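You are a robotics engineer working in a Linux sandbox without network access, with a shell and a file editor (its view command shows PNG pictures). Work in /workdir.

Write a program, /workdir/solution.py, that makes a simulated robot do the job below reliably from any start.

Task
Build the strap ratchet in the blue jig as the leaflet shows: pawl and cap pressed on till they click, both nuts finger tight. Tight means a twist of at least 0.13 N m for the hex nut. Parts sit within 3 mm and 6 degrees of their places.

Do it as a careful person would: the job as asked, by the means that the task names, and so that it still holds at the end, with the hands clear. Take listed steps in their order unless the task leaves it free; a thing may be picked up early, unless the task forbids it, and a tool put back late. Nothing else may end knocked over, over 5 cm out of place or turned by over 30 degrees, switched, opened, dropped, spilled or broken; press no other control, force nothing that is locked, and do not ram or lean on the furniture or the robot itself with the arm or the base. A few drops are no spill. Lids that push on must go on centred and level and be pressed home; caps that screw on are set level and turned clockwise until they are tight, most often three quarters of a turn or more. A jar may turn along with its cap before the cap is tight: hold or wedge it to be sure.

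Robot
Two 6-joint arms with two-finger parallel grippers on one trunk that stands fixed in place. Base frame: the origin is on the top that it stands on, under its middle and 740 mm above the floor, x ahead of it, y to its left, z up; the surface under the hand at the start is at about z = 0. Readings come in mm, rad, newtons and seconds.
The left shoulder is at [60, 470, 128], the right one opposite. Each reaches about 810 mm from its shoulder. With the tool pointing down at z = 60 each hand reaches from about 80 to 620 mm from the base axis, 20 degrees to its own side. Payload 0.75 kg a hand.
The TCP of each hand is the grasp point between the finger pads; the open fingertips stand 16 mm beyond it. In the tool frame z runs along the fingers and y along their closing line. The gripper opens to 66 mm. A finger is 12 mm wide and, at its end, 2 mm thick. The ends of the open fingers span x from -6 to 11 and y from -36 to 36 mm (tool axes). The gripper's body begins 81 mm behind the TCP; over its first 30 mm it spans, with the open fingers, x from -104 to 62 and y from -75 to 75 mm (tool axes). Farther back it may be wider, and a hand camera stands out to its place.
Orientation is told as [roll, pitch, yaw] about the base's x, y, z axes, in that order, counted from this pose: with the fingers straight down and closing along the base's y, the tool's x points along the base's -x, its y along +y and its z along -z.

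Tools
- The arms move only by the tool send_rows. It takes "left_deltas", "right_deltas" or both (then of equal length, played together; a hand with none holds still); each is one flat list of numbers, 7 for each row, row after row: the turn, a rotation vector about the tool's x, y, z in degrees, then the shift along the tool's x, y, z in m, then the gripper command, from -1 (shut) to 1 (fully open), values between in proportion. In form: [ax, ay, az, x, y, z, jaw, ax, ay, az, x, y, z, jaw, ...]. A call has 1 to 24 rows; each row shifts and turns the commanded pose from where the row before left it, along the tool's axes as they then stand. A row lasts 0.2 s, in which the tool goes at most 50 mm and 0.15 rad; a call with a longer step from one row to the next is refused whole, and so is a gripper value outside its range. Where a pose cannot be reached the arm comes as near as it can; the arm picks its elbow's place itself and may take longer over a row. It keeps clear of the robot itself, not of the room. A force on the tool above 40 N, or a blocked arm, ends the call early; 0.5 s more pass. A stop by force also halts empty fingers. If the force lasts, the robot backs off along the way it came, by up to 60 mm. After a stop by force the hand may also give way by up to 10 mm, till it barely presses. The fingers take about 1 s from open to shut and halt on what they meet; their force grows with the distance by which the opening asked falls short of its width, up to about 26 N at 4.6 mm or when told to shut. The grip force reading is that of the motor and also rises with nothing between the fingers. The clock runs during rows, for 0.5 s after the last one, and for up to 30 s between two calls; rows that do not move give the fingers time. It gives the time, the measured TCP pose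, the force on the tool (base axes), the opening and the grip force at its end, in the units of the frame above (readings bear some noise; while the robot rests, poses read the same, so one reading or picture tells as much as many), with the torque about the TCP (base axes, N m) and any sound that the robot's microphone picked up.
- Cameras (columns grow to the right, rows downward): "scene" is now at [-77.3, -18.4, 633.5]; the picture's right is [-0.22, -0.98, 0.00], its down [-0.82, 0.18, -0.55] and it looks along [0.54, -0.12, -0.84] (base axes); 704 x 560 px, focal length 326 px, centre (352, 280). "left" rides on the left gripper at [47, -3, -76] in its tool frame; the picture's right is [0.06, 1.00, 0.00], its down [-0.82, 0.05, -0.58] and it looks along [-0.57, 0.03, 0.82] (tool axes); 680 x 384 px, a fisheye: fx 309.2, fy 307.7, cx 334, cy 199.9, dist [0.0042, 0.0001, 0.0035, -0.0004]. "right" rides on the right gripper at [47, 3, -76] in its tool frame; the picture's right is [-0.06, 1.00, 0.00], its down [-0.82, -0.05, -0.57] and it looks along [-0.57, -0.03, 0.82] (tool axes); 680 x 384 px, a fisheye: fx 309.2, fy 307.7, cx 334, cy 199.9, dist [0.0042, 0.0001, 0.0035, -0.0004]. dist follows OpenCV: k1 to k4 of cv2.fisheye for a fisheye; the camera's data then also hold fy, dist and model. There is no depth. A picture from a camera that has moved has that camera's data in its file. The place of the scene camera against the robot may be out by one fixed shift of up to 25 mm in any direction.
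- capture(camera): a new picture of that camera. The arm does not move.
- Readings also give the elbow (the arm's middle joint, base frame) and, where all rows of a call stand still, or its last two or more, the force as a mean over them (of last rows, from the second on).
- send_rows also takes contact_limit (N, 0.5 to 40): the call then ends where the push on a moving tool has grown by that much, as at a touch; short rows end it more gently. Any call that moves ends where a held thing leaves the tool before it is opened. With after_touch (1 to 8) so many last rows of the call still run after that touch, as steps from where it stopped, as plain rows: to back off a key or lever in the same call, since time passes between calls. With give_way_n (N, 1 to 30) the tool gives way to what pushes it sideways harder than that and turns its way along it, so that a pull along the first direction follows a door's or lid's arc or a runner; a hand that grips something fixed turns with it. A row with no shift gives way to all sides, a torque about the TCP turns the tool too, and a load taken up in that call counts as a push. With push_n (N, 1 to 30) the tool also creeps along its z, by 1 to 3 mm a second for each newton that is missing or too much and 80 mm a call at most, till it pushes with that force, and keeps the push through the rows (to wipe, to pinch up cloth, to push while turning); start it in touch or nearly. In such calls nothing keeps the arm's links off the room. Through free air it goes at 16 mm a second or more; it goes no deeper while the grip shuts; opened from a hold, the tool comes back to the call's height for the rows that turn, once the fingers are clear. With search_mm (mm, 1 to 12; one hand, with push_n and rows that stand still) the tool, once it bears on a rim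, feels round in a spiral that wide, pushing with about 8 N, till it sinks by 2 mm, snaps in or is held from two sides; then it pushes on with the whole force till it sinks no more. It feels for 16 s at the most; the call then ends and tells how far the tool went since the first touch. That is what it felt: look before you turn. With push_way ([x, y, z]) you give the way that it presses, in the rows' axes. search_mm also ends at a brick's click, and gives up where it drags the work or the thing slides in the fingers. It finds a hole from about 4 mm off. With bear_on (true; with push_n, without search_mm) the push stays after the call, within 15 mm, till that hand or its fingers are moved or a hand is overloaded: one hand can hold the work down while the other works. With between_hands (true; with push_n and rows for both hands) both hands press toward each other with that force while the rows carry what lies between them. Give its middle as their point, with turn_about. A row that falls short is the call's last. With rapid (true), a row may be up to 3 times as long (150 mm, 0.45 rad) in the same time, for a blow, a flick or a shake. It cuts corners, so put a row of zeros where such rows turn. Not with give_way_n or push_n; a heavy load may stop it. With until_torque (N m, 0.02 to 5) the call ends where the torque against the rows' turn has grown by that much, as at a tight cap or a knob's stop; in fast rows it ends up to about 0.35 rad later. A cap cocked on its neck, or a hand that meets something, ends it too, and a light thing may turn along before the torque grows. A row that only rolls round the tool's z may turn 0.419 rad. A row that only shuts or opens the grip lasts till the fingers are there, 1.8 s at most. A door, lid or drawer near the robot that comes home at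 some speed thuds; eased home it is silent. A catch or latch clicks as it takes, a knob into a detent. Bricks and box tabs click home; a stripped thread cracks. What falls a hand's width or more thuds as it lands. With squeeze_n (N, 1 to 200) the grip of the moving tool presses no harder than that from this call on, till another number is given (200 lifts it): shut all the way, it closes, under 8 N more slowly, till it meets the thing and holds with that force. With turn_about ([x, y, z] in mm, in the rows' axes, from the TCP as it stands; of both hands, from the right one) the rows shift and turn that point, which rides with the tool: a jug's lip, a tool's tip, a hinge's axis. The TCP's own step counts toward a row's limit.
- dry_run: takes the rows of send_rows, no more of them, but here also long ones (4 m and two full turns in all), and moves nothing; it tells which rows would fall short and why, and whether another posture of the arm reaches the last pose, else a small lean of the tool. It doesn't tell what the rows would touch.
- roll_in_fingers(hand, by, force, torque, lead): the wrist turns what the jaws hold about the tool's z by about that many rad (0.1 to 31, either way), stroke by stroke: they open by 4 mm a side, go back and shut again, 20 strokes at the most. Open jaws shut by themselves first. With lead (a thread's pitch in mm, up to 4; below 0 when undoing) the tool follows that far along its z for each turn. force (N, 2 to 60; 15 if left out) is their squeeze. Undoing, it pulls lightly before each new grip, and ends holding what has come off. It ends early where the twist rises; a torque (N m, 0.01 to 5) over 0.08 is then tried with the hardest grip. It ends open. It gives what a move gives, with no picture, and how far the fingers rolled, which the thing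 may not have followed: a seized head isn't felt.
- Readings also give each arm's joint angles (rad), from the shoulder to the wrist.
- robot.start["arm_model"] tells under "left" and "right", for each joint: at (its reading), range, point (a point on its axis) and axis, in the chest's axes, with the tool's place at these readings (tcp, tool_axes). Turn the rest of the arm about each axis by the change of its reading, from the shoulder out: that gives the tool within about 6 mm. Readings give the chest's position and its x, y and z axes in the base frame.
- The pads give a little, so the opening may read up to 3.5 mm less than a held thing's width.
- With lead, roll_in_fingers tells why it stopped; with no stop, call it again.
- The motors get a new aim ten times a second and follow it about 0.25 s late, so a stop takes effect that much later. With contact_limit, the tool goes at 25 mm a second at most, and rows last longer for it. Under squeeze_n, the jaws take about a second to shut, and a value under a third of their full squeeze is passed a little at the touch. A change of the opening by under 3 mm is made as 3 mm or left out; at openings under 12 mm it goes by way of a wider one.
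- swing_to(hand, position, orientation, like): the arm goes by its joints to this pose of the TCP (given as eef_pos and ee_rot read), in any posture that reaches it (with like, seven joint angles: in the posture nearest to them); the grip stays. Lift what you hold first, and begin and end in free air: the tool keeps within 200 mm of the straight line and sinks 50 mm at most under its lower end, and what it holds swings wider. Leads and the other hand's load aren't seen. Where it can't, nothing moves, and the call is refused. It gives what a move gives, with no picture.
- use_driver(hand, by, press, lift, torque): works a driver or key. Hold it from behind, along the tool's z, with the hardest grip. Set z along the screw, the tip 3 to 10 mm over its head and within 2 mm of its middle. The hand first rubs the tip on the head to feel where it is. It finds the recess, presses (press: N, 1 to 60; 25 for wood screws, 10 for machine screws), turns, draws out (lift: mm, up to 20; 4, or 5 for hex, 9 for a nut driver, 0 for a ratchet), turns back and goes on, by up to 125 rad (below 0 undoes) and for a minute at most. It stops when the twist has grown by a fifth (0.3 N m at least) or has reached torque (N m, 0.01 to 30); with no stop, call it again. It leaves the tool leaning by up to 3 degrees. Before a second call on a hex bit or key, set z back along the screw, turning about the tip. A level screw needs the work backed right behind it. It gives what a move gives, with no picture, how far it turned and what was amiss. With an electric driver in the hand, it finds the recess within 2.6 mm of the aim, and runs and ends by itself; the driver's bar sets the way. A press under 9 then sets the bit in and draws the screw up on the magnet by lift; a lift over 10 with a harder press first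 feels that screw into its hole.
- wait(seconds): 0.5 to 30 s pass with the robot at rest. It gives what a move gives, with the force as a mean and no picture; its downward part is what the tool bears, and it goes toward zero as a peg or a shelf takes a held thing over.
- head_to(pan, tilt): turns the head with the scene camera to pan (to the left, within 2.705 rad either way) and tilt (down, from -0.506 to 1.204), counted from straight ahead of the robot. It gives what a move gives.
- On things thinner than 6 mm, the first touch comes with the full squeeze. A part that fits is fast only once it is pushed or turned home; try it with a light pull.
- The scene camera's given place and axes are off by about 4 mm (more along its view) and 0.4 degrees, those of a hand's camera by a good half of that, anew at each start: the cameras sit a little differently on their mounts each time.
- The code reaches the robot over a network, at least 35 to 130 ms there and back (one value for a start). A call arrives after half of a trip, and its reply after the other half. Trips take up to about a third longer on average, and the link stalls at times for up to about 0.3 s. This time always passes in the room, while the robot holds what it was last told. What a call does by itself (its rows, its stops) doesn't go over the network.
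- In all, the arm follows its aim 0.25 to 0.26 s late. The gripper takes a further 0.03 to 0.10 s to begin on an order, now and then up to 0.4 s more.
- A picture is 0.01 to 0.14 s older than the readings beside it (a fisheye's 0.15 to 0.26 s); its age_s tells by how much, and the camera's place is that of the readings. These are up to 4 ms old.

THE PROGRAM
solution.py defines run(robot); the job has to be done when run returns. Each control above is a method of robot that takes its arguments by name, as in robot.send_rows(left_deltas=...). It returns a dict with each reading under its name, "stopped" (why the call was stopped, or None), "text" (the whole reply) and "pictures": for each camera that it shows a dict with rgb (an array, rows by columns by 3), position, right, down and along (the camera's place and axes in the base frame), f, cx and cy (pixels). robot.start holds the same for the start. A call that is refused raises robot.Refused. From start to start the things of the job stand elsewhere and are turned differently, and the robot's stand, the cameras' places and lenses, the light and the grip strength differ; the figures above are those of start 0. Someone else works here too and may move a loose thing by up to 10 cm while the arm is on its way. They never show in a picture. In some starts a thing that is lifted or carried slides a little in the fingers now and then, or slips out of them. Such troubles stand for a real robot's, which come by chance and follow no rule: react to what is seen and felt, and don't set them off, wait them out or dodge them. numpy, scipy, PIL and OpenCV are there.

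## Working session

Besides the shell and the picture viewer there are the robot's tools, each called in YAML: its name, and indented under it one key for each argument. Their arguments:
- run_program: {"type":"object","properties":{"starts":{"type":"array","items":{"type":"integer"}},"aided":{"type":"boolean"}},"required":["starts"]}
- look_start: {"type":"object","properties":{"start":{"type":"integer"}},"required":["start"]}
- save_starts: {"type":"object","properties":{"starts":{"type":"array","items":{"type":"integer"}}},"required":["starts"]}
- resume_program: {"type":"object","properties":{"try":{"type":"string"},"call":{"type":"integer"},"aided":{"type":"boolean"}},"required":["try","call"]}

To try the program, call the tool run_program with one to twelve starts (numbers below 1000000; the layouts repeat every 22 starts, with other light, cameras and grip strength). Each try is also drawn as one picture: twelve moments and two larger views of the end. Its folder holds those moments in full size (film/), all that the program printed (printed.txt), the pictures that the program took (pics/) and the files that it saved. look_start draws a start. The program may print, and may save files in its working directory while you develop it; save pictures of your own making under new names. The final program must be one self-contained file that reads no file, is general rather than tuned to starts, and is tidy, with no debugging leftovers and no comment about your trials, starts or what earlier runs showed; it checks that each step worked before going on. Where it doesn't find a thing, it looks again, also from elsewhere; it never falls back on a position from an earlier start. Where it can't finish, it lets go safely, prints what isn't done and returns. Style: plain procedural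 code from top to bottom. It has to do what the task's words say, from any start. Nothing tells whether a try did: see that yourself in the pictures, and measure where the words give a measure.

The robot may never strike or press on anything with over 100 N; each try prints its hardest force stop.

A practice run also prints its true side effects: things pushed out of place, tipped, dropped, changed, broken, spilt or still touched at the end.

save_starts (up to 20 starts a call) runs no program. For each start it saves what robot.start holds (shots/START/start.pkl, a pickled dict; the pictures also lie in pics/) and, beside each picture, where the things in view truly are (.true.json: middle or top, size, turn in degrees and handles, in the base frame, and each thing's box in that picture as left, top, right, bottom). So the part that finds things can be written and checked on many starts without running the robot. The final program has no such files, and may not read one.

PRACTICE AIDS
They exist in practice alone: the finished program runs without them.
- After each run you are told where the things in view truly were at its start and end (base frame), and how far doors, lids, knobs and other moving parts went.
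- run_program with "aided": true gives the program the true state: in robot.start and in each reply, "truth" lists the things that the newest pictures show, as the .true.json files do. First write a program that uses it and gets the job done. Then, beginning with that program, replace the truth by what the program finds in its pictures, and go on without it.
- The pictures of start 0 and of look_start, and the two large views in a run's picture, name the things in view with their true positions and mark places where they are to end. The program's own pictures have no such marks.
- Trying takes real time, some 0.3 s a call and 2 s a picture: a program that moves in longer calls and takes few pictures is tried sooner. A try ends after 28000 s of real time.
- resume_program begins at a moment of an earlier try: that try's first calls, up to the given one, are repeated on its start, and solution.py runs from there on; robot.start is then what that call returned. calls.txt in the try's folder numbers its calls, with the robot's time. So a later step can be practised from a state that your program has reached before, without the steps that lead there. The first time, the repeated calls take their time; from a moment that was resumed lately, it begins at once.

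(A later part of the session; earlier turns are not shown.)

```bash
cd /workdir && cat src/a_geom.py src/b_parts.py
```

```text
import time
from itertools import product
from types import SimpleNamespace

import cv2
import numpy as np
from scipy.optimize import least_squares
from scipy.spatial import ConvexHull
from scipy.spatial.transform import Rotation

# Lengths are in mm and angles in rad. A pose is a 4 x 4 matrix.

X, Y, Z = np.eye(3)
ANY_TURN = np.arange(24) * np.pi / 12
HALF_TURNS = (0, np.pi)


# ---------------------------------------------------------------- poses

def pose(position=(0, 0, 0), turn=(0, 0, 0)):
    """The pose with this position and this rotation (vector or matrix)."""
    T = np.eye(4)
    turn = np.asarray(turn, float)
    T[:3, :3] = turn if turn.ndim == 2 else cv2.Rodrigues(turn)[0]
    T[:3, 3] = position
    return T


def inv(T):
    return pose(-T[:3, :3].T @ T[:3, 3], T[:3, :3].T)


def apply(T, points):
    return np.asarray(points, float) @ T[:3, :3].T + T[:3, 3]


def turn_of(T):
    return Rotation.from_matrix(T[:3, :3]).as_rotvec()


def six(T):
    """Shift and rotation vector of a pose."""
    return np.r_[T[:3, 3], turn_of(T)]


def yaw_of(T):
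    return np.arctan2(T[1, 0] - T[0, 1], T[0, 0] + T[1, 1])


def wrap(angle, period=2 * np.pi):
    return (angle + period / 2) % period - period / 2


def size(v):
    return np.linalg.norm(v, axis=-1)


def unit(v):
    return v / (size(v)[..., None] + 1e-12)


def moved(T, shift):
    return pose(shift) @ T


def about(point, turn):
    """The motion that turns things round this point."""
    return pose(point, turn) @ pose(-point)


def flat(x, y, z, yaw):
    """A level pose."""
    return pose((x, y, z), yaw * Z)


def levelled(T):
    return flat(*T[:3, 3], yaw_of(T))


def tilt_of(T):
    return np.arccos(np.clip(T[2, 2], -1, 1))


def spread(shift, turn):
    """A covariance from the standard deviations of a shift and of a turn."""
    return np.diag(np.r_[shift * np.ones(3), turn * np.ones(3)] ** 2)


def restate(covariance, T):
    """A covariance in the axes of a frame that stands at T, told in the axes in which T is given."""
    R = T[:3, :3]
    carry = np.block([[R, np.cross(T[:3, 3], R.T).T], [np.zeros((3, 3)), R]])
    return carry @ covariance @ carry.T


# ---------------------------------------------------------------- shapes

def circle(r, x=0.0, y=0.0, n=32):
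    a = np.arange(n) * 2 * np.pi / n
    return np.c_[x + r * np.cos(a), y + r * np.sin(a)]


def box(x0, x1, y0, y1):
    return np.array([[x0, y0], [x1, y0], [x1, y1], [x0, y1]], float)


def link(r0, r1, length):
    """The outline round two circles on the x axis."""
    a = np.arccos((r0 - r1) / length)
    big, small = np.linspace(a, 2 * np.pi - a, 21), np.linspace(-a, a, 17)
    return np.r_[np.c_[r0 * np.cos(big), r0 * np.sin(big)],
                 np.c_[length + r1 * np.cos(small), r1 * np.sin(small)]]


def segment(r, gap, side):
    """What is left of a disc on one side of a slot along x."""
    a = np.arcsin(gap / 2 / r)
    a = np.linspace(a, np.pi - a, 13)
    return side * np.c_[r * np.cos(a), r * np.sin(a)]


def level(outline, z):
    return np.c_[outline, np.full(len(outline), float(z))]


def hull(points, shrink=0.2):
    """The bounding planes of the convex hull, drawn in a little."""
    planes = np.unique(ConvexHull(points).equations.round(4), axis=0)
    planes[:, -1] += shrink
    return planes


def line(a, b, faces=(0, 0, 0, 0, 0, 0)):
    """Samples of an edge: point, step along it and, where it shows only as an outline, its two faces' normals."""
    n = max(1, int(size(b - a) / 2 + 0.37))
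    points = a + (np.arange(n)[:, None] + 0.5) / n * (b - a)
    return np.c_[points, np.tile(np.r_[(b - a) / n, faces], (n, 1))]


def loop(points):
    return np.vstack([line(a, b) for a, b in zip(points, np.roll(points, -1, 0))])


def prism(outline, z0, z1, holes=(), top=None, ends=(0, 1)):
    """An upright solid. top: its upper outline, where that differs; ends: which of its rims show as edges."""
    rims = level(outline, z0), level(outline if top is None else top, z1)
    edges = [loop(rims[i]) for i in ends]
    normals = unit(np.cross(np.roll(rims[0], -1, 0) - rims[0], rims[1] - rims[0]))
    for a, b, m, n in zip(*rims, normals, np.roll(normals, 1, 0)):
        edges.append(line(a, b, np.r_[m, n] * (m @ n > 0.85)))
    edges += [loop(level(hole, (z0, z1)[i])) for hole in holes for i in ends]
    corners = np.vstack(rims)
    holes = [np.insert(hull(hole, -0.2), 2, 0, axis=1) for hole in holes]
    return dict(corners=corners, planes=hull(corners), holes=holes, edges=np.vstack(edges))


def block(corners):
    """A convex solid that only hides what lies behind it."""
    corners = np.array(corners, float)
    return dict(corners=corners, planes=hull(corners), holes=[], edges=np.zeros((0, 12)))


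def rod(r, z0, z1, x=0.0, y=0.0, chamfer=0.0):
    """The solids of a round pin with a chamfered tip."""
    if not chamfer:
        return [prism(circle(r, x, y), z0, z1)]
    return [prism(circle(r, x, y), z0, z1 - chamfer),
            prism(circle(r, x, y), z1 - chamfer, z1, top=circle(r - chamfer, x, y), ends=(1,))]


def shape(solids, marks=()):
    """A part: its solids, and its edges together with those of flat marks on it."""
    corners = np.vstack([solid["corners"] for solid in solids])
    return dict(solids=solids, edges=np.vstack([solid["edges"] for solid in solids] + [loop(m) for m in marks]),
                corners=corners, middle=(corners.min(0) + corners.max(0)) / 2)


def joined(things):
    """One shape from several things, pairs of shape and pose."""
    solids, edges = [], []
    for part, T in things:
        solids += [dict(solid, corners=apply(T, solid["corners"]), planes=solid["planes"] @ inv(T),
                        holes=[hole @ inv(T) for hole in solid["holes"]]) for solid in part["solids"]]
        ways = part["edges"][:, 3:].reshape(-1, 3, 3) @ T[:3, :3].T
        edges.append(np.c_[apply(T, part["edges"][:, :3]), ways.reshape(-1, 9)])
    return dict(solids=solids, edges=np.vstack(edges), corners=np.vstack([solid["corners"] for solid in solids]))


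def hidden(points, eye, things):
    """Which of the points the things, pairs of shape and pose, hide from the eye."""
    result = np.zeros(len(points), bool)
    for part, T in things:
        start = apply(inv(T), eye)
        rays = apply(inv(T), points) - start
        ways = unit(rays)
        for solid in part["solids"]:
            middle = (solid["corners"].min(0) + solid["corners"].max(0)) / 2
            near = size(np.cross(ways, middle - start)) < size(solid["corners"] - middle).max()
            near = np.flatnonzero(near & ~result)
            if not len(near):
                continue
            planes = solid["planes"]
            rate = rays[near] @ planes[:, :3].T + 1e-12
            t = -(planes[:, :3] @ start + planes[:, 3]) / rate
            enter = np.where(rate < 0, t, 0).max(1).clip(0)
            leave = np.where(rate > 0, t, 1).min(1).clip(None, 1)
            hit = enter < leave
            for hole in solid["holes"]:
                a, b = (((start + k[:, None] * rays[near]) @ hole[:, :3].T + hole[:, 3]).max(1) < 0
                        for k in (enter, leave))
                hit &= ~(a & b)
            result[near[hit]] = True
    return result


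# ---------------------------------------------------------------- pictures

def camera_pose(picture):
    axes = np.array([picture["right"], picture["down"], picture["along"]], float).T
    return pose(picture["position"], Rotation.from_matrix(axes).as_matrix())


def pixels(picture, points):
    """Where points, given in the camera's axes, lie in the picture."""
    if picture.get("model") == "fisheye":
        r = np.hypot(points[..., 0], points[..., 1]) + 1e-9
        a, k = np.arctan2(r, points[..., 2]), picture["dist"]
        scale = a * (1 + a * a * (k[0] + a * a * (k[1] + a * a * (k[2] + a * a * k[3])))) / r
    else:
        scale = 1 / np.maximum(points[..., 2], 1e-3)
    focal = [picture["f"], picture.get("fy", picture["f"])]
    return points[..., :2] * scale[..., None] * focal + [picture["cx"], picture["cy"]]


def sample(image, uv):
    """The image's values at these places; nothing outside it."""
    places = uv.reshape(-1, 2).astype(np.float32)
    count = len(places)
    places = np.r_[places, np.zeros((-count % 1024 or 1024, 2), np.float32)].reshape(-1, 1024, 2)
    values = cv2.remap(image, places, None, cv2.INTER_LINEAR)
    return values.reshape(-1, *image.shape[2:])[:count].reshape(uv.shape[:-1] + image.shape[2:])


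def in_picture(picture, uv, margin=4):
    height, width = picture["rgb"].shape[:2]
    inside = (uv > margin).all(-1) & (uv[..., 0] < width - 1 - margin) & (uv[..., 1] < height - 1 - margin)
    if picture.get("model") == "fisheye":
        inside &= size(uv - [picture["cx"], picture["cy"]]) < 322
    return inside


def prepare(picture):
    """Adds the picture's brightness and colour as three planes, scaled by its overall brightness."""
    rgb = cv2.GaussianBlur(picture["rgb"].astype(np.float32), (0, 0), 0.5)
    red, green, blue = np.moveaxis(rgb / (np.median(rgb) + 10), -1, 0)
    tones = np.dstack([(red + green + blue) / 3, 1.2 * (red - green), 1.2 * (green - blue)])
    return dict(picture, tones=tones.astype(np.float32))


def visible_edges(picture, part, T, others):
    """Points and tangents, in the part's axes, of the edges that show when it stands at T before the camera."""
    edges = part["edges"]
    sight = apply(inv(T), np.zeros(3)) - edges[:, :3]
    edges = edges[(sight * edges[:, 6:9]).sum(1) * (sight * edges[:, 9:12]).sum(1) <= 0]
    points = apply(T, edges[:, :3])
    keep = in_picture(picture, pixels(picture, points)) & (points[:, 2] > 10)
    keep &= size(np.cross(unit(points), unit(edges[:, 3:6]) @ T[:3, :3].T)) > 0.25
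    edges, points = edges[keep], points[keep]
    edges = edges[~hidden(points, np.zeros(3), [(part, T)] + list(others))]
    return edges[:, :3], edges[:, 3:6]


def project_edges(picture, T, points, tangents):
    """The edge samples' places in the picture, their normals there and their weights by length."""
    uv = pixels(picture, apply(T, points))
    along = pixels(picture, apply(T, points + 0.1 * tangents)) - uv
    return uv, unit(along)[:, ::-1] * [1, -1], np.minimum(size(along) * 10 / 3.5, 1.2)


def edge_steps(picture, uv, normals, reach, keep=3):
    """Offsets along each normal, in pixels, and strengths of the strongest changes in the picture."""
    offsets = np.arange(-reach - 1, reach + 1.01, 0.5)
    across = uv[:, None] + offsets[:, None] * normals[:, None]
    along = (normals[:, ::-1] * [1, -1])[:, None]
    profile = sum(sample(picture["tones"], across + k * along) for k in (-1.5, -0.5, 0.5, 1.5)) / 4
    change = size(profile[:, 3:] - profile[:, :-3])
    before, here, after = change[:, :-2], change[:, 1:-1], change[:, 2:]
    light = (profile[:, 4:-1, 0] + profile[:, 1:-4, 0]) / 2 + 0.3
    peaks = np.where((here > before) & (here >= after), here / light, 0)
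    places = offsets[1:-4] + 0.75 + 0.25 * (after - before) / np.maximum(2 * here - before - after, 1e-6)
    best = np.argsort(-peaks, 1)[:, :keep]
    return np.take_along_axis(places, best, 1), np.take_along_axis(peaks, best, 1)


def edge_weight(strength):
    return np.clip((strength - 0.03) / 0.12, 0, 1) * np.clip(strength / 0.4, 0.3, 1) ** 0.5


def edge_rates(picture, T, points, normals):
    """How far each sample moves along its normal for a small shift and turn of the part in its own axes."""
    base = pixels(picture, apply(T, points))
    rates = np.stack([((pixels(picture, apply(T, points + 0.1 * axis)) - base) * normals).sum(1) / 0.1
                      for axis in (X, Y, Z)], 1)
    return np.c_[rates, np.cross(points, rates)]


def refine(picture, part, T, others, expected, doubt, reaches=(5, 3, 2)):
    """Fits the part's edges to the picture, from T. expected, doubt: the pose known beforehand and its
    covariance in the part's axes. Returns the pose, its covariance and the share of edges that were found."""
    firm = np.linalg.inv(doubt)
    total, found = firm, 0.0
    for reach in reaches:
        points, tangents = visible_edges(picture, part, T, others)
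        if len(points) < 8:
            return T, doubt, 0.0
        uv, normals, lengths = project_edges(picture, T, points, tangents)
        places, strengths = edge_steps(picture, uv, normals, reach)
        rates, weights = edge_rates(picture, T, points, normals), edge_weight(strengths)
        off, step = six(inv(expected) @ T), np.zeros(6)
        for width in np.geomspace(0.6 * reach, max(0.2 * reach, 0.5), 6):
            miss = places - (rates @ step)[:, None]
            odds = weights * np.exp(-0.5 * (miss / width) ** 2)
            odds *= odds / (odds.sum(1, keepdims=True) + 0.05) * lengths[:, None] / width ** 2 * 0.4
            total = firm + rates.T @ (odds.sum(1)[:, None] * rates)
            step += np.linalg.solve(total, rates.T @ (odds * miss).sum(1) - firm @ (off + step))
        T = T @ pose(step[:3], step[3:])
        found = ((np.abs(miss) < 1.0) & (strengths > 0.06)).any(1) @ lengths / lengths.sum()
    return T, np.linalg.inv(total), found


# ---------------------------------------------------------------- the parts
# A part's origin is under its bore. The jig's origin is on the table under its socket, with x toward the handle end.

def jig_shape():
    solids = [prism(box(-135, 149.5, -39.7, 39.7), 0, 9.5),
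              prism(circle(21), 9.5, 14.3, ends=(0,)),
              prism(circle(21), 14.3, 23.5, holes=[circle(15.35)], ends=(1,)),
              prism(box(-115.8, -84.9, -24.8, 24.8), 9.5, 32.2),
              prism(box(99.5, 129.9, -24.8, 24.8), 9.5, 24)]
    for side in (1, -1):
        solids += rod(2.8, 32.2, 39.4, -100, side * 19.2, 2) + rod(2.8, 24, 31.2, 115, side * 19.2, 2)
        solids += [prism(circle(4.8, x, side * 31), 9.5, 11.7, ends=(1,)) for x in (-125, 140)]
    return shape(solids, [level(circle(15.35), 14.3), level(box(-77.2, -26.9, -38.1, -25.8), 10.5),
                          level(box(34.8, 84.9, -38.1, -25.8), 10.5)])


def spool_shape():
    solids = [prism(circle(15.05), 0, 9.8)]
    for side in (1, -1):
        half = segment(11.1, 5, side)
        solids += [prism(half, 9.8, 94.7, ends=(0,)), prism(half, 94.7, 98, top=segment(9.55, 8.3, side), ends=(1,))]
    return shape(solids)


def wheel_shape():
    a = np.arange(14)[:, None] * np.pi / 7 + [0, 0.022, 0.23]
    teeth = np.c_[np.cos(a.ravel()), np.sin(a.ravel())] * np.tile([24.95, 21.1, 23.45], 14)[:, None]
    return shape([prism(teeth, 0, 4, holes=[segment(11.4, 3.3, side) for side in (1, -1)])])


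def stud(x, top):
    """A stud with its threaded, chamfered end."""
    return [prism(circle(5.9, x), 4, top - 17.5), prism(circle(5.8, x), top - 17.5, top - 1.6, ends=()),
            prism(circle(5.8, x), top - 1.6, top, top=circle(4.95, x), ends=(1,))]


JIG = jig_shape()
HANDLE_OUTLINE, FRAME_OUTLINE = link(20.1, 15.1, 115), link(21.05, 15.05, 100)
SHAPES = {
    "spool": spool_shape(),
    "lower handle arm": shape([prism(HANDLE_OUTLINE, 0, 4, holes=[circle(11.45)]),
                               prism(box(26.1, 61.3, -9, 9), 4, 7.4)] + stud(115, 93)),
    "wheel": wheel_shape(),
    "lower frame plate": shape([prism(FRAME_OUTLINE, 0, 4, holes=[circle(11.45)]),
                                prism(box(22, 25.8, -16.9, 16.9), 4, 57.8)] + stud(100, 76)),
    "grip": shape([prism(circle(13.9), 0, 70, holes=[circle(6.2)])]),
    "sleeve": shape([prism(circle(9.45), 0, 54, holes=[circle(6.3)])]),
    "upper frame plate": shape([prism(FRAME_OUTLINE, 0, 4, holes=[circle(11.45), circle(6.45, 100)])]
                               + rod(3, 4, 14, 55, -4, 1.3)),
    "upper handle arm": shape([prism(HANDLE_OUTLINE, 0, 4, holes=[circle(11.45), circle(6.45, 115)])]),
    "cap": shape([prism(circle(15.35), 0, 11.1),
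                  prism(circle(15.35), 11.1, 13, top=circle(6), ends=())]),
    "pawl": shape([prism(circle(8.9), 0, 12.9, holes=[circle(3.1)]),
                   prism(np.array([[0.7, -7.3], [30, -13.9], [28.2, -7.5], [5.2, 5.7]]), 0, 3.8)]),
    "nut": shape([prism(circle(11, n=6), 0, 12, holes=[circle(6)])]),
}

LEAFLET = shape([block([(x, y, z) for x in (-210, 210) for y, z in ((-97, 0), (37, 265), (97, 0))])])
BOARD = shape([prism(box(-105, 105, -125, 125), 0, 9)] + rod(15, 9, 21, -60) + rod(15, 9, 21, 40)
              + rod(4.5, 9, 27, -70, 80) + rod(4.5, 9, 27, 70, 80))
REST = shape([prism(box(-90, 90, -150, 150), 0, 8)] + [prism(box(x - 5, x + 5, -148, 148), 8, 21) for x in (-50, 51)])
POLE = shape(rod(50, 0, 22) + rod(28, 22, 700))
ARM_BASE = shape(rod(108, 0, 15) + rod(70, 15, 170))


# ---------------------------------------------------------------- the gripper, in the tool's axes

def finger_shape(side):
    blade = [(9.6, -0.5, 16.5), (-1.8, -0.5, 16.5), (9.6, 2.5, 16.5), (-1.8, 2.5, 16.5),
             (21, 3, -45), (21, 29, -45), (-19.5, 3, -45), (-19.5, 29, -45)]
    root = [(x, y, z) for x, z in ((-19.5, -45), (21, -36), (28, -44), (28, -55), (15, -81), (-35, -81))
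            for y in (4, 30)]
    return shape([block(np.array(corners) * [1, side, 1]) for corners in (blade, root)])


def fingertips_shape(opening):
    outline = np.array([(13.15, 9.75, -5), (9.08, 0, 15.8), (-1.27, 0, 15.8), (-8.5, 1.5, -10)]) + opening / 2 * Y
    edges = [line(a, b) for tip in (outline, outline * [1, -1, 1]) for a, b in zip(tip, tip[1:])]
    return dict(solids=[], edges=np.vstack(edges), corners=outline)


FINGERS = {side: finger_shape(side) for side in (1, -1)}
BODY = shape([block(list(product(x, y, z))) for x, y, z in (((-45, 62), (-75, 75), (-81, -120)),
                                                            ((-104, -45), (-35, 35), (-90, -140)),
                                                            ((34, 60), (-16, 16), (-66, -81)),
                                                            ((-40, 40), (-40, 40), (-120, -240)))])


def fingers(T, opening):
    """The two fingers, as pairs of shape and pose, of a tool at T."""
    return [(FINGERS[side], T @ pose(side * opening / 2 * Y)) for side in (1, -1)]


def skin(part, step):
    """Points all over a shape, about `step` apart."""
    points = []
    for solid in part["solids"]:
        for a, b, c in solid["corners"][ConvexHull(solid["corners"]).simplices]:
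            k = np.linspace(0, 1, int(2 * max(size(a - b), size(a - c)) / step) + 2)
            points += [a + u * (b - a) + v * (c - a) for u in k for v in k if u + v < 1.001]
    points = np.array(points)
    return points[np.unique((points / step * 1.4).round(), axis=0, return_index=True)[1]]


FINGER_SKIN, BODY_SKIN = skin(FINGERS[1], 6), skin(BODY, 16)


def gripper_points(opening):
    finger = FINGER_SKIN + opening / 2 * Y
    return np.vstack([finger, finger * [1, -1, 1], BODY_SKIN])


def clearance(points, things, enough=30.0):
    """How far the points stay from the things, pairs of shape and pose, up to `enough`."""
    for part, T in things:
        local = apply(inv(T), points)
        local = local[((local > part["corners"].min(0) - enough) & (local < part["corners"].max(0) + enough)).all(1)]
        for solid in part["solids"] if len(local) else ():
            near = ((local > solid["corners"].min(0) - enough) & (local < solid["corners"].max(0) + enough)).all(1)
            if near.any():
                enough = min(enough, (local[near] @ solid["planes"][:, :3].T + solid["planes"][:, 3]).max(1).min())
    return enough
```

```bash
cd /workdir && cat src/c_arm.py src/d_look.py
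```

```text
# ---------------------------------------------------------------- the arms
# The joints' zero points are off by some degrees. `told` poses are as the robot reads and takes them; all other poses
# are corrected by the offsets that calibrate() finds.

UPPER_ARM, FOREARM, HAND = 305.94, 299.9, 199.7
DOWN = np.diag([-1.0, 1, -1])
OPEN = 66.0
# How far ahead each joint has to be asked when it turns forward and back. Shoulder and elbow sag and have much play,
# so the tool comes to its place only where both turn forward at the end.
AHEAD_ON, AHEAD_BACK = np.array([[0, -3, -3, 0, 0, 0], [0, -36, -20, 0, 0, 0]]) / 1000

robot = None
arms = {}
cell = SimpleNamespace(sounds="")


class Trouble(Exception):
    """A step did not go as it should."""


def forward(arm, q):
    """The tool's pose at these joint angles."""
    return (pose(arm.shoulder, q[0] * Z) @ pose(turn=q[1] * Y) @ pose(UPPER_ARM * Z, q[2] * Y)
            @ pose(FOREARM * Z, q[3] * Z) @ pose(turn=q[4] * Y) @ pose(HAND * Z, q[5] * Z))


def joints(arm, T):
    """The joint angles, elbow up, for a pose of the tool or for each of many."""
    wrist = T[..., :3, 3] - HAND * T[..., :3, 2] - arm.shoulder
    waist, slope = np.arctan2(wrist[..., 1], wrist[..., 0]), np.arctan2(size(wrist[..., :2]), wrist[..., 2])
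    far = size(wrist)
    upper = slope - np.arccos(np.minimum((UPPER_ARM ** 2 + far ** 2 - FOREARM ** 2) / (2 * UPPER_ARM * far), 1))
    fore = slope + np.arccos(np.minimum((FOREARM ** 2 + far ** 2 - UPPER_ARM ** 2) / (2 * FOREARM * far), 1))
    R = Rotation.from_euler("yz", np.c_[np.ravel(fore), np.ravel(waist)]).inv().as_matrix()
    R = R.reshape(T[..., :3, :3].shape) @ T[..., :3, :3]
    return np.array([waist, upper, fore - upper, np.arctan2(R[..., 1, 2], R[..., 0, 2]),
                     np.arccos(np.clip(R[..., 2, 2], -1, 1)), np.arctan2(R[..., 2, 1], -R[..., 2, 0])])


def strain(arm, T):
    """How ill a pose, or each of many, suits the arm: infinite where it is out of reach."""
    _, shoulder, elbow, twist, wrist, roll = np.abs(joints(arm, T))
    fits = (shoulder < 1.36) & (elbow > 0.3) & (elbow < 2.8) & (twist < 1.5) & (abs(wrist - 1.2) < 0.9) & (roll < 2.9)
    cost = 3 * (1.2 - elbow).clip(0) ** 2 + 3 * (elbow - 2.3).clip(0) + (roll - 2.4).clip(0)
    return np.where(fits, cost + 0.5 * twist ** 2 + 0.03 * roll ** 2, np.inf)


def told_pose(reply, hand):
    return pose(reply[hand + "_eef_pos"], Rotation.from_euler("xyz", reply[hand + "_ee_rot"]).as_matrix() @ DOWN)


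def tool(arm):
    """Where the tool is."""
    return forward(arm, joints(arm, arm.told) + arm.offsets)


def goal(arm):
    """Where the tool is asked to be."""
    return forward(arm, joints(arm, arm.aim) + arm.offsets)


def set_up(start):
    cell.reply = start
    for hand in ("left", "right"):
        told = told_pose(start, hand)
        shoulder = start["chest position"] + np.array(start["arm_model"][hand]["point"][1], float)
        mount = inv(told) @ camera_pose(start["pictures"][hand])
        arms[hand] = SimpleNamespace(hand=hand, side=np.sign(shoulder[1]), shoulder=shoulder, told=told, aim=told,
                                     offsets=np.zeros(6), told_mount=mount, mount=mount, jaw=OPEN,
                                     opening=start[hand + "_width"], held=None, grasp=None)
    for arm in arms.values():
        aim_anew(arm)
    cell.furniture = [(POLE, np.eye(4))] + [(ARM_BASE, pose(arm.shoulder * [1, 1, 0])) for arm in arms.values()]
    cell.assembly, cell.built, cell.loose, cell.stands, cell.sightings = JIG, [], [], [], []


def take_in(reply, arm=None):
    """Notes the readings of a reply. Returns whether the arm's move was cut short."""
    for each in arms.values():
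        each.told, each.opening = told_pose(reply, each.hand), reply[each.hand + "_width"]
        each.force = np.array(reply[each.hand + "_force"], float)
    cell.reply = reply
    cell.sounds += reply.get("heard") or ""
    short = bool(reply["stopped"]) or any("out of reach" in key for key in reply)
    if short and arm:
        arm.aim, arm.unsure = arm.told, True
    return short


def aim_anew(arm):
    """Asks for the pose that is read. After a stop or a push it is not known to the millimetre what was asked last."""
    position, orientation = cell.reply[arm.hand + "_eef_pos"], cell.reply[arm.hand + "_ee_rot"]
    arm.aim, arm.unsure = arm.told, False
    take_in(robot.swing_to(hand=arm.hand, position=position, orientation=orientation,
                           like=cell.reply[arm.hand + "_joint angles"]))


def rows_for(arm, start, aims):
    rows = []
    for a, b in zip([start] + aims, aims):
        step = six(inv(a) @ b)
        rows += [*np.degrees(step[3:]), *step[:3] / 1000, 2 * arm.jaw / OPEN - 1]
    return {arm.hand + "_deltas": [float(value) for value in rows]}


def send(arm, path, rest=2, **options):
    """Leads the tool through these poses, one to a row, and lets it come to rest. Returns whether it got there."""
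    aims = [forward(arm, joints(arm, T) - arm.offsets) for T in path + path[-1:] * rest]
    while aims:
        reply = robot.send_rows(**rows_for(arm, arm.aim, aims[:24]), **options)
        arm.aim, aims = aims[:24][-1], aims[24:]
        short = take_in(reply, arm)
        if arm.held and (arm.opening < GRASPS[arm.held.name][2] - 6 or "left the tool" in (reply["stopped"] or "")):
            name, arm.held, cell.spot = arm.held.name, None, tool(arm)[:3, 3]
            raise Trouble(f"the {name} slipped out of the fingers")
        if short:
            return False
    return True


def straight(a, b, step=30.0):
    """Poses along the straight line from a to b."""
    turn = turn_of(inv(a) @ b)
    n = int(max(size(b[:3, 3] - a[:3, 3]) / step, size(turn) / 0.12)) + 1
    return [moved(a @ pose(turn=turn * k / n), (b[:3, 3] - a[:3, 3]) * k / n) for k in range(1, n + 1)]


def thinned(path, step):
    """The poses, one to a row, that follow a path."""
    steps = [six(inv(p) @ q) for p, q in zip(path, path[1:])]
    effort = np.cumsum([0] + [max(size(s[:3]) / step, size(s[3:]) / 0.12) + 1e-6 for s in steps])
    poses = []
    for k in np.interp(np.linspace(0, effort[-1], int(effort[-1]) + 2)[1:], effort, np.arange(len(path))):
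        i = min(int(k), len(steps) - 1)
        poses.append(path[i] @ pose(steps[i][:3] * (k - i), steps[i][3:] * (k - i)))
    return poses


def move(arm, T, step=30.0, **options):
    return send(arm, straight(goal(arm), T, step), **options)


def shift(arm, by, step=30.0, **options):
    return move(arm, moved(goal(arm), by), step, **options)


def follow(arm, path, rest=2):
    """Leads the tool along the path from where it is. Each joint is asked to run ahead by as much as it trails."""
    qs, aims = np.array([joints(arm, T) for T in [tool(arm)] + path]), [goal(arm)]
    turns = np.diff(qs, axis=0)
    for q, turn in zip(qs, np.vstack([turns[:1], turns])):
        back = AHEAD_BACK * [1, size((forward(arm, q)[:3, 3] - arm.shoulder)[:2]) / 500, 1, 1, 1, 1]
        aims += straight(aims[-1], forward(arm, q + np.where(turn > 0, AHEAD_ON, back)), 46)
    if not send(arm, aims[1:], rest):
        raise Trouble(f"the {arm.hand} arm was stopped on its way")


def set_jaw(arm, opening, **options):
    arm.jaw = float(np.clip(opening, 0, OPEN))
    send(arm, [goal(arm)], **options)


def raised(arm, T, height):
    """The pose above T at this height, swung and drawn in so far that the shoulder turns forward on the way down."""
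    up = max(height - T[2, 3], 0)
    shoulder, inward = joints(arm, T)[1] - 0.0007 * min(up, 50), unit((arm.shoulder - T[:3, 3]) * [1, 1, 0])
    T, share = moved(T, up * Z), np.clip(up / 40 - 1.5, 0, 1)
    while joints(arm, T)[2] < 0.25 or joints(arm, T)[1] > shoulder + 1e-6:
        T = moved(about(T[:3, 3], 0.002 * (1 - 0.7 * share) * np.cross(Z, inward)) @ T, share * inward)
    return T


def descent(arm, T, height):
    """The poses, one to a row, down from this height to T, slowing down at the end."""
    return [raised(arm, T, T[2, 3] + up) for up in [*np.arange(height - T[2, 3], 40, -18), 30, 18, 9, 3, 0]]


def come_to(arm, T):
    """Comes down to T, from a little above it."""
    path = descent(arm, T, tool(arm)[2, 3])
    follow(arm, straight(tool(arm), path[0], 12) + path[1:])


def rise(arm, by):
    now = tool(arm)
    follow(arm, thinned([raised(arm, now, now[2, 3] + z) for z in np.linspace(0, by, 12)], 12))
    if arm.unsure:
        aim_anew(arm)


def route(arm, a, b, height, tuck):
    """The poses up from a, across at this height by an even turn of the joints, and down to b. With tuck the hand is
    drawn in toward the shoulder by that share on the way."""
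    up, down = [raised(arm, a, z) for z in np.linspace(a[2, 3], max(height, a[2, 3]), 12)], descent(arm, b, height)
    ends, across = [np.r_[joints(arm, T), T[2, 3]] for T in (up[-1], down[0])], []
    for k in np.linspace(0, 1, 40):
        *q, z = ends[0] + (ends[1] - ends[0]) * k
        T = forward(arm, q)
        inward = (arm.shoulder - T[:3, 3]) * [1, 1, 0] * tuck * min(1, 6 * k, 6 - 6 * k)
        across.append(raised(arm, moved(T, (z - T[2, 3]) * Z + inward), 0))
    return thinned([a] + up, 25) + thinned(across, 36) + down[1:]


def leeway(arm, path, enough=25.0):
    """How far the hand and what it holds stay from the furniture at each pose of a path."""
    points = gripper_points(arm.jaw)
    if arm.held:
        points = np.r_[points, apply(arm.grasp, arm.held.shape["corners"])]
    return np.array([clearance(apply(T, points), cell.furniture, enough) for T in path])


def travel(arm, T, height=170.0):
    """Goes up, across with the hand and what it holds above this height, and down to T, round the furniture."""
    if arm.held:
        height = max(height, 135 + max(U[2, 3] - apply(U @ arm.grasp, arm.held.shape["corners"])[:, 2].min()
                                       for U in (tool(arm), T)))
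    if size((T - tool(arm))[:2, 3]) < 20 and size(turn_of(inv(T) @ tool(arm))) < 0.15:
        return follow(arm, straight(tool(arm), T, 14))
    routes, enough = [], leeway(arm, [tool(arm), T]).min() - 2
    for more, tuck in ((0, 0), (0, 0.15), (60, 0), (0, 0.3), (60, 0.3), (140, 0)):
        path = route(arm, tool(arm), T, height + more, tuck)
        routes.append((leeway(arm, path).min(), path))
        if routes[-1][0] >= enough:
            break
    gap, path = max(routes, key=lambda found: found[0])
    if len(routes) > 1: say("   route", len(routes), "gap %.0f of %.0f" % (gap, enough))  #D
    if gap < min(enough, 3):
        raise Trouble(f"the {arm.hand} arm finds no free way")
    follow(arm, path)


def park(arm):
    turn = Rotation.from_euler("z", arm.side * 0.45).as_matrix() @ DOWN
    travel(arm, pose(arm.shoulder * [1, 1, 0] + (230, arm.side * 110, 260), turn))


def use(arm):
    """Gets the other arm out of this one's way."""
    for other in arms.values():
        if other is not arm and tool(other)[1, 3] * other.side < 560:
            park(other)


def steer(arm, T, point):
    """One small move of the tool's `point` toward where it lies at T: sideways by the wrist, down by the shoulder."""
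    now = tool(arm)
    q, asked, to, used = joints(arm, now), joints(arm, goal(arm)), apply(T, point), [1, 3, 4, 5]

    def miss(turns):
        U = forward(arm, q + turns)
        return np.r_[to - apply(U, point), turn_of(T @ inv(U))[2]]

    need = np.zeros(6)
    rates = np.array([miss(need) - miss(1e-4 * e) for e in np.eye(6)[used]]).T * 1e4
    need[used] = np.linalg.solve(rates, miss(need))
    if need[1] < 0.001:
        need[1], need[3:] = 0, np.linalg.solve(rates[[0, 1, 3], 1:], miss(0)[[0, 1, 3]])
    else:
        need[1] += max(q[1] - asked[1] - 0.008, 0)
    return move(arm, forward(arm, asked + need), 8)


def wiggle(arm, radius):
    """Leads the fingertips round in a small circle, by the wrist."""
    start, angles = goal(arm), np.arange(14) * np.pi / 4
    turns = radius / HAND * np.minimum(angles / 2 + 0.5, 1)[:, None] * np.c_[np.cos(angles), np.sin(angles), 0 * angles]
    send(arm, [start @ about(-HAND * Z, turn) for turn in turns] + [start])


def lag(arm):
    """How far the tool stays above where it is asked to be: a measure of how hard it bears on something."""
    return tool(arm)[2, 3] - goal(arm)[2, 3]


# ---------------------------------------------------------------- measuring

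def look(arm):
    """A new picture of the hand's camera, with the camera's pose and the fingers that hide a part of it."""
    time.sleep(0.15)
    picture = prepare(robot.capture(camera=arm.hand)["pictures"][arm.hand])
    return dict(picture, hand=arm.hand, joints=joints(arm, arm.told), eye=tool(arm) @ arm.mount,
                cover=fingers(inv(arm.mount), arm.opening))


def before_camera(picture, things):
    return picture["cover"] + [(part, inv(picture["eye"]) @ T) for part, T in things]


def measure(picture, part, T, doubt, others=(), reaches=(5, 3, 2), start=None):
    """Fits a part that is expected at T. Returns its pose, the covariance and the share of its edges found."""
    view = inv(picture["eye"])
    fit, covariance, found = refine(picture, part, view @ (T if start is None else start),
                                    before_camera(picture, others), view @ T, doubt, reaches)
    return picture["eye"] @ fit, covariance, found


def gradients(picture):
    """The products of the picture's slopes, from which the contrast across any direction follows."""
    if "slopes" not in picture:
        soft = cv2.GaussianBlur(picture["tones"], (0, 0), 1.2)
        gx, gy = (cv2.Sobel(soft, cv2.CV_32F, *order) / 8 for order in ((1, 0), (0, 1)))
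        picture["slopes"] = np.dstack([(gx * gx).sum(2), 2 * (gx * gy).sum(2), (gy * gy).sum(2)])
    return picture["slopes"]


def search(picture, part, guesses, reach, others=()):
    """Slides each guess over the picture by up to `reach` pixels. Returns scores and poses, the best first."""
    steps = np.arange(-reach, reach + 1, 2.0)
    slides = np.array(list(product(steps, steps)))
    cover, results = before_camera(picture, others), []
    for guess in guesses:
        T = inv(picture["eye"]) @ guess
        points, tangents = visible_edges(picture, part, T, cover)
        if len(points) < 8:
            continue
        some = np.linspace(0, len(points) - 1, min(len(points), 130 if reach else 900)).astype(int)
        uv, n, lengths = project_edges(picture, T, points[some], tangents[some])
        slopes = sample(gradients(picture), uv + slides[:, None])
        contrast = np.sqrt(np.einsum("ijk,jk->ij", slopes, np.c_[n[:, 0] ** 2, n.prod(1), n[:, 1] ** 2]).clip(0))
        scores = contrast / (contrast + 0.03) @ lengths / lengths.sum()
        middle = apply(T, points.mean(0))
        ways = np.cross(unit(middle), [X, Y])
        rates = pixels(picture, middle + np.cross(ways, middle) * 1e-3) - pixels(picture, middle)
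        turn = np.linalg.solve(rates.T * 1e3, slides[scores.argmax()]) @ ways
        results.append((scores.max(), picture["eye"] @ pose(turn=turn) @ T))
    return sorted(results, key=lambda result: -result[0])


def nearer(picture, T, middle, factor):
    """The pose with its point `middle` at another distance from the camera."""
    return moved(T, (apply(T, middle) - picture["eye"][:3, 3]) * (factor - 1))


# ---------------------------------------------------------------- calibration

def overview():
    """Finds the blue jig and the leaflet's page with the scene camera, to within some centimetres."""
    for pan, tilt in ((0, 1.0), (0.3, 0.9), (-0.3, 0.9)):
        robot.head_to(pan=pan, tilt=tilt)
        time.sleep(0.2)
        picture = prepare(robot.capture(camera="scene")["pictures"]["scene"])
        keep("scene", dict(picture, eye=camera_pose(picture)))  #D
        cell.jig = cell.jig_guess = jig_in_scene(picture)
        if cell.jig is not None:
            cell.furniture.append((LEAFLET, leaflet_in_scene(picture)))
            return
    raise Trouble("the jig is not in sight")


def scene_values(picture, image, points):
    return sample(image, pixels(picture, apply(inv(camera_pose(picture)), points)))


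def jig_in_scene(picture):
    grid = np.stack(np.meshgrid(np.arange(100, 560, 2.0), np.arange(-400, 400, 2.0), 12.0), -1)[:, :, 0]
    red, green, blue = np.moveaxis(scene_values(picture, picture["rgb"], grid).astype(float), -1, 0)
    count, labels = cv2.connectedComponents(((blue > 1.2 * red) & (blue > 1.05 * green)).astype(np.uint8))
    for k in range(1, count):
        middle, sides, angle = cv2.minAreaRect(grid[labels == k][:, :2].astype(np.float32))
        if 240 < max(sides) < 330 and 55 < min(sides) < 130:
            yaw = wrap(np.radians(angle + 90 * (sides[1] > sides[0])) + np.pi / 2, np.pi) - np.pi / 2
            return flat(*middle, 0, yaw) @ pose(-7 * X)
    return None


def leaflet_in_scene(picture):
    """The pose at which the page is white inside its border and not outside of it."""
    tones = cv2.GaussianBlur(picture["tones"], (0, 0), 1.5)
    paper = (tones[..., 0] - 2.5 * np.abs(tones[..., 1])).clip(0.3, 1.2)
    inner, outer = (loop(np.array([(-210, -97, 0), (210, -97, 0), (210, 37, 265), (-210, 37, 265)])
                         + k * np.array([(1, 0.45, 0.9), (-1, 0.45, 0.9), (-1, -0.45, -0.9), (1, -0.45, -0.9)]))[::9, :3]
                    for k in (7, -7))
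    places = np.array(list(product(range(420, 800, 6), range(-400, 400, 6), [0])))
    best = (-np.inf, None)
    for yaw in np.radians(np.arange(-114, -65, 3)):
        inside, outside = (scene_values(picture, paper, places[:, None] + apply(flat(0, 0, 0, yaw), points)).mean(1)
                           for points in (inner, outer))
        k = np.argmax(inside - outside)
        best = max(best, ((inside - outside)[k], flat(*places[k], yaw)), key=lambda result: result[0])
    return best[1]


def viewpoint(arm, point, yaw, distance, lean=0.0, aside=0.0, slant=0.3):
    """A tool pose from which the camera sees the point at this distance, `slant` rad off the tool's axis, swung
    toward the shoulder as far as the arm and the furniture ask; None if there is none."""
    R = Rotation.from_euler("xyz", (aside, -lean, yaw)).as_matrix() @ DOWN
    wish = pose(point - R @ (arm.mount[:3, 3] + distance * np.array([-np.sin(slant), 0, np.cos(slant)])), R)
    for swing in np.arange(0, 0.8, 0.1):
        T = raised(arm, about(point, swing * np.cross(unit((point - arm.shoulder) * [1, 1, 0]), Z)) @ wish, 150)
        if strain(arm, T) < np.inf and leeway(arm, [T], 40)[0] > 30:
            return T
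    return None


def bearing(arm, point):
    return np.arctan2(*(point - arm.shoulder)[1::-1])


def find_mount(arm, pictures):
    """Finds the camera's place on the gripper from the open fingertips."""
    tips, told, results = fingertips_shape(arm.opening), inv(arm.told_mount), []
    for picture in pictures:
        picture = dict(picture, eye=np.eye(4), cover=[])
        guess = search(picture, tips, [moved(told, k * Z) for k in (-6, -3, 0, 3, 6)], 22)[0][1]
        guess = pose(guess[:3, 3], told[:3, :3])
        fit, _, found = measure(picture, tips, told, spread(3.5, 0.003), reaches=(6, 4, 2), start=guess)
        results.append((found, six(inv(told) @ fit)))
    fit = np.median([fit for found, fit in results if found >= np.median([r[0] for r in results])], 0)
    arm.tip_mount = arm.mount = inv(told @ pose(fit[:3], fit[3:]))


def fit_arms():
    """Fits the joints' offsets, the cameras' mounts and the jig's pose to all the sightings of the jig."""
    doubts = np.r_[25, 25, 3, 0.1, np.tile([0.015] * 3 + [0.04] * 3 + [0.5] * 3 + [0.003] * 3, 2)]

    def unpack(u):
        v = u * doubts
        cell.jig = flat(*(cell.jig_guess[:3, 3] + v[:3]), yaw_of(cell.jig_guess) + v[3])
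        for arm, w in zip(arms.values(), v[4:].reshape(2, 12)):
            arm.offsets, arm.mount = w[:6], getattr(arm, "tip_mount", arm.told_mount) @ pose(w[6:9], w[9:])

    def misses(u):
        unpack(u)
        return np.concatenate([u] + [
            weight @ six(inv(forward(arms[hand], q + arms[hand].offsets) @ arms[hand].mount @ seen) @ cell.jig)
            for hand, q, seen, weight in cell.sightings])

    unpack(least_squares(misses, np.zeros(len(doubts)), loss="soft_l1", f_scale=2, ftol=1e-4).x)


def sight_jig(arm, picture, sure):
    """Adds the jig's pose in this picture to the sightings."""
    turns, factors = ((0,), (1,)) if sure else (np.arange(-3, 4) * 0.03, (0.93, 0.965, 1, 1.035, 1.07))
    fits = []
    for way in (0,) if cell.sightings else HALF_TURNS:
        guesses = [nearer(picture, cell.jig @ about(7 * X, (a + way) * Z), 15 * Z, k) for a in turns for k in factors]
        fits += [measure(picture, JIG, T, spread(20, 0.15), reaches=(7, 5, 3, 2))
                 for _, T in search(picture, JIG, guesses, 30 if sure else 64)[:3]]
    T, covariance, found = max(fits, key=lambda fit: fit[2], default=(None, None, 0))
    say("sight", arm.hand, np.array([fit[2] for fit in fits])); keep("sight", picture)  #D
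    if found > 0.6:
        if T[:3, 0] @ cell.jig_guess[:3, 0] < 0:
            cell.jig_guess = cell.jig_guess @ about(7 * X, np.pi * Z)
        weight = np.linalg.cholesky(np.linalg.inv(covariance + spread(0.5, 0.003))).T
        cell.sightings.append((arm.hand, joints(arm, arm.told), inv(picture["eye"]) @ T, weight))
        fit_arms()
    return found > 0.6


def calibrate(arm):
    """Looks at the jig from several sides to learn the arm's offsets."""
    pictures, seen = [], 0
    for yaw, lean, aside, distance in ((0, 0, 0, 290), (0.9, 0.2, 0, 240), (0.3, -0.15, 0.3, 220), (-0.9, 0.2, 0, 240),
                                       (-0.3, 0.5, -0.3, 220), (0, 0.1, 0, 200)):
        middle = apply(cell.jig, (7, 0, 15))
        T = viewpoint(arm, middle, bearing(arm, middle) / 2 + yaw, distance, lean, aside)
        if T is not None:
            travel(arm, T)
            pictures.append(look(arm))
            seen += sight_jig(arm, pictures[-1], seen > 1)
    if seen < 3:
        raise Trouble(f"the {arm.hand} camera does not find the jig")
    find_mount(arm, pictures)
    fit_arms()
    return pictures
```

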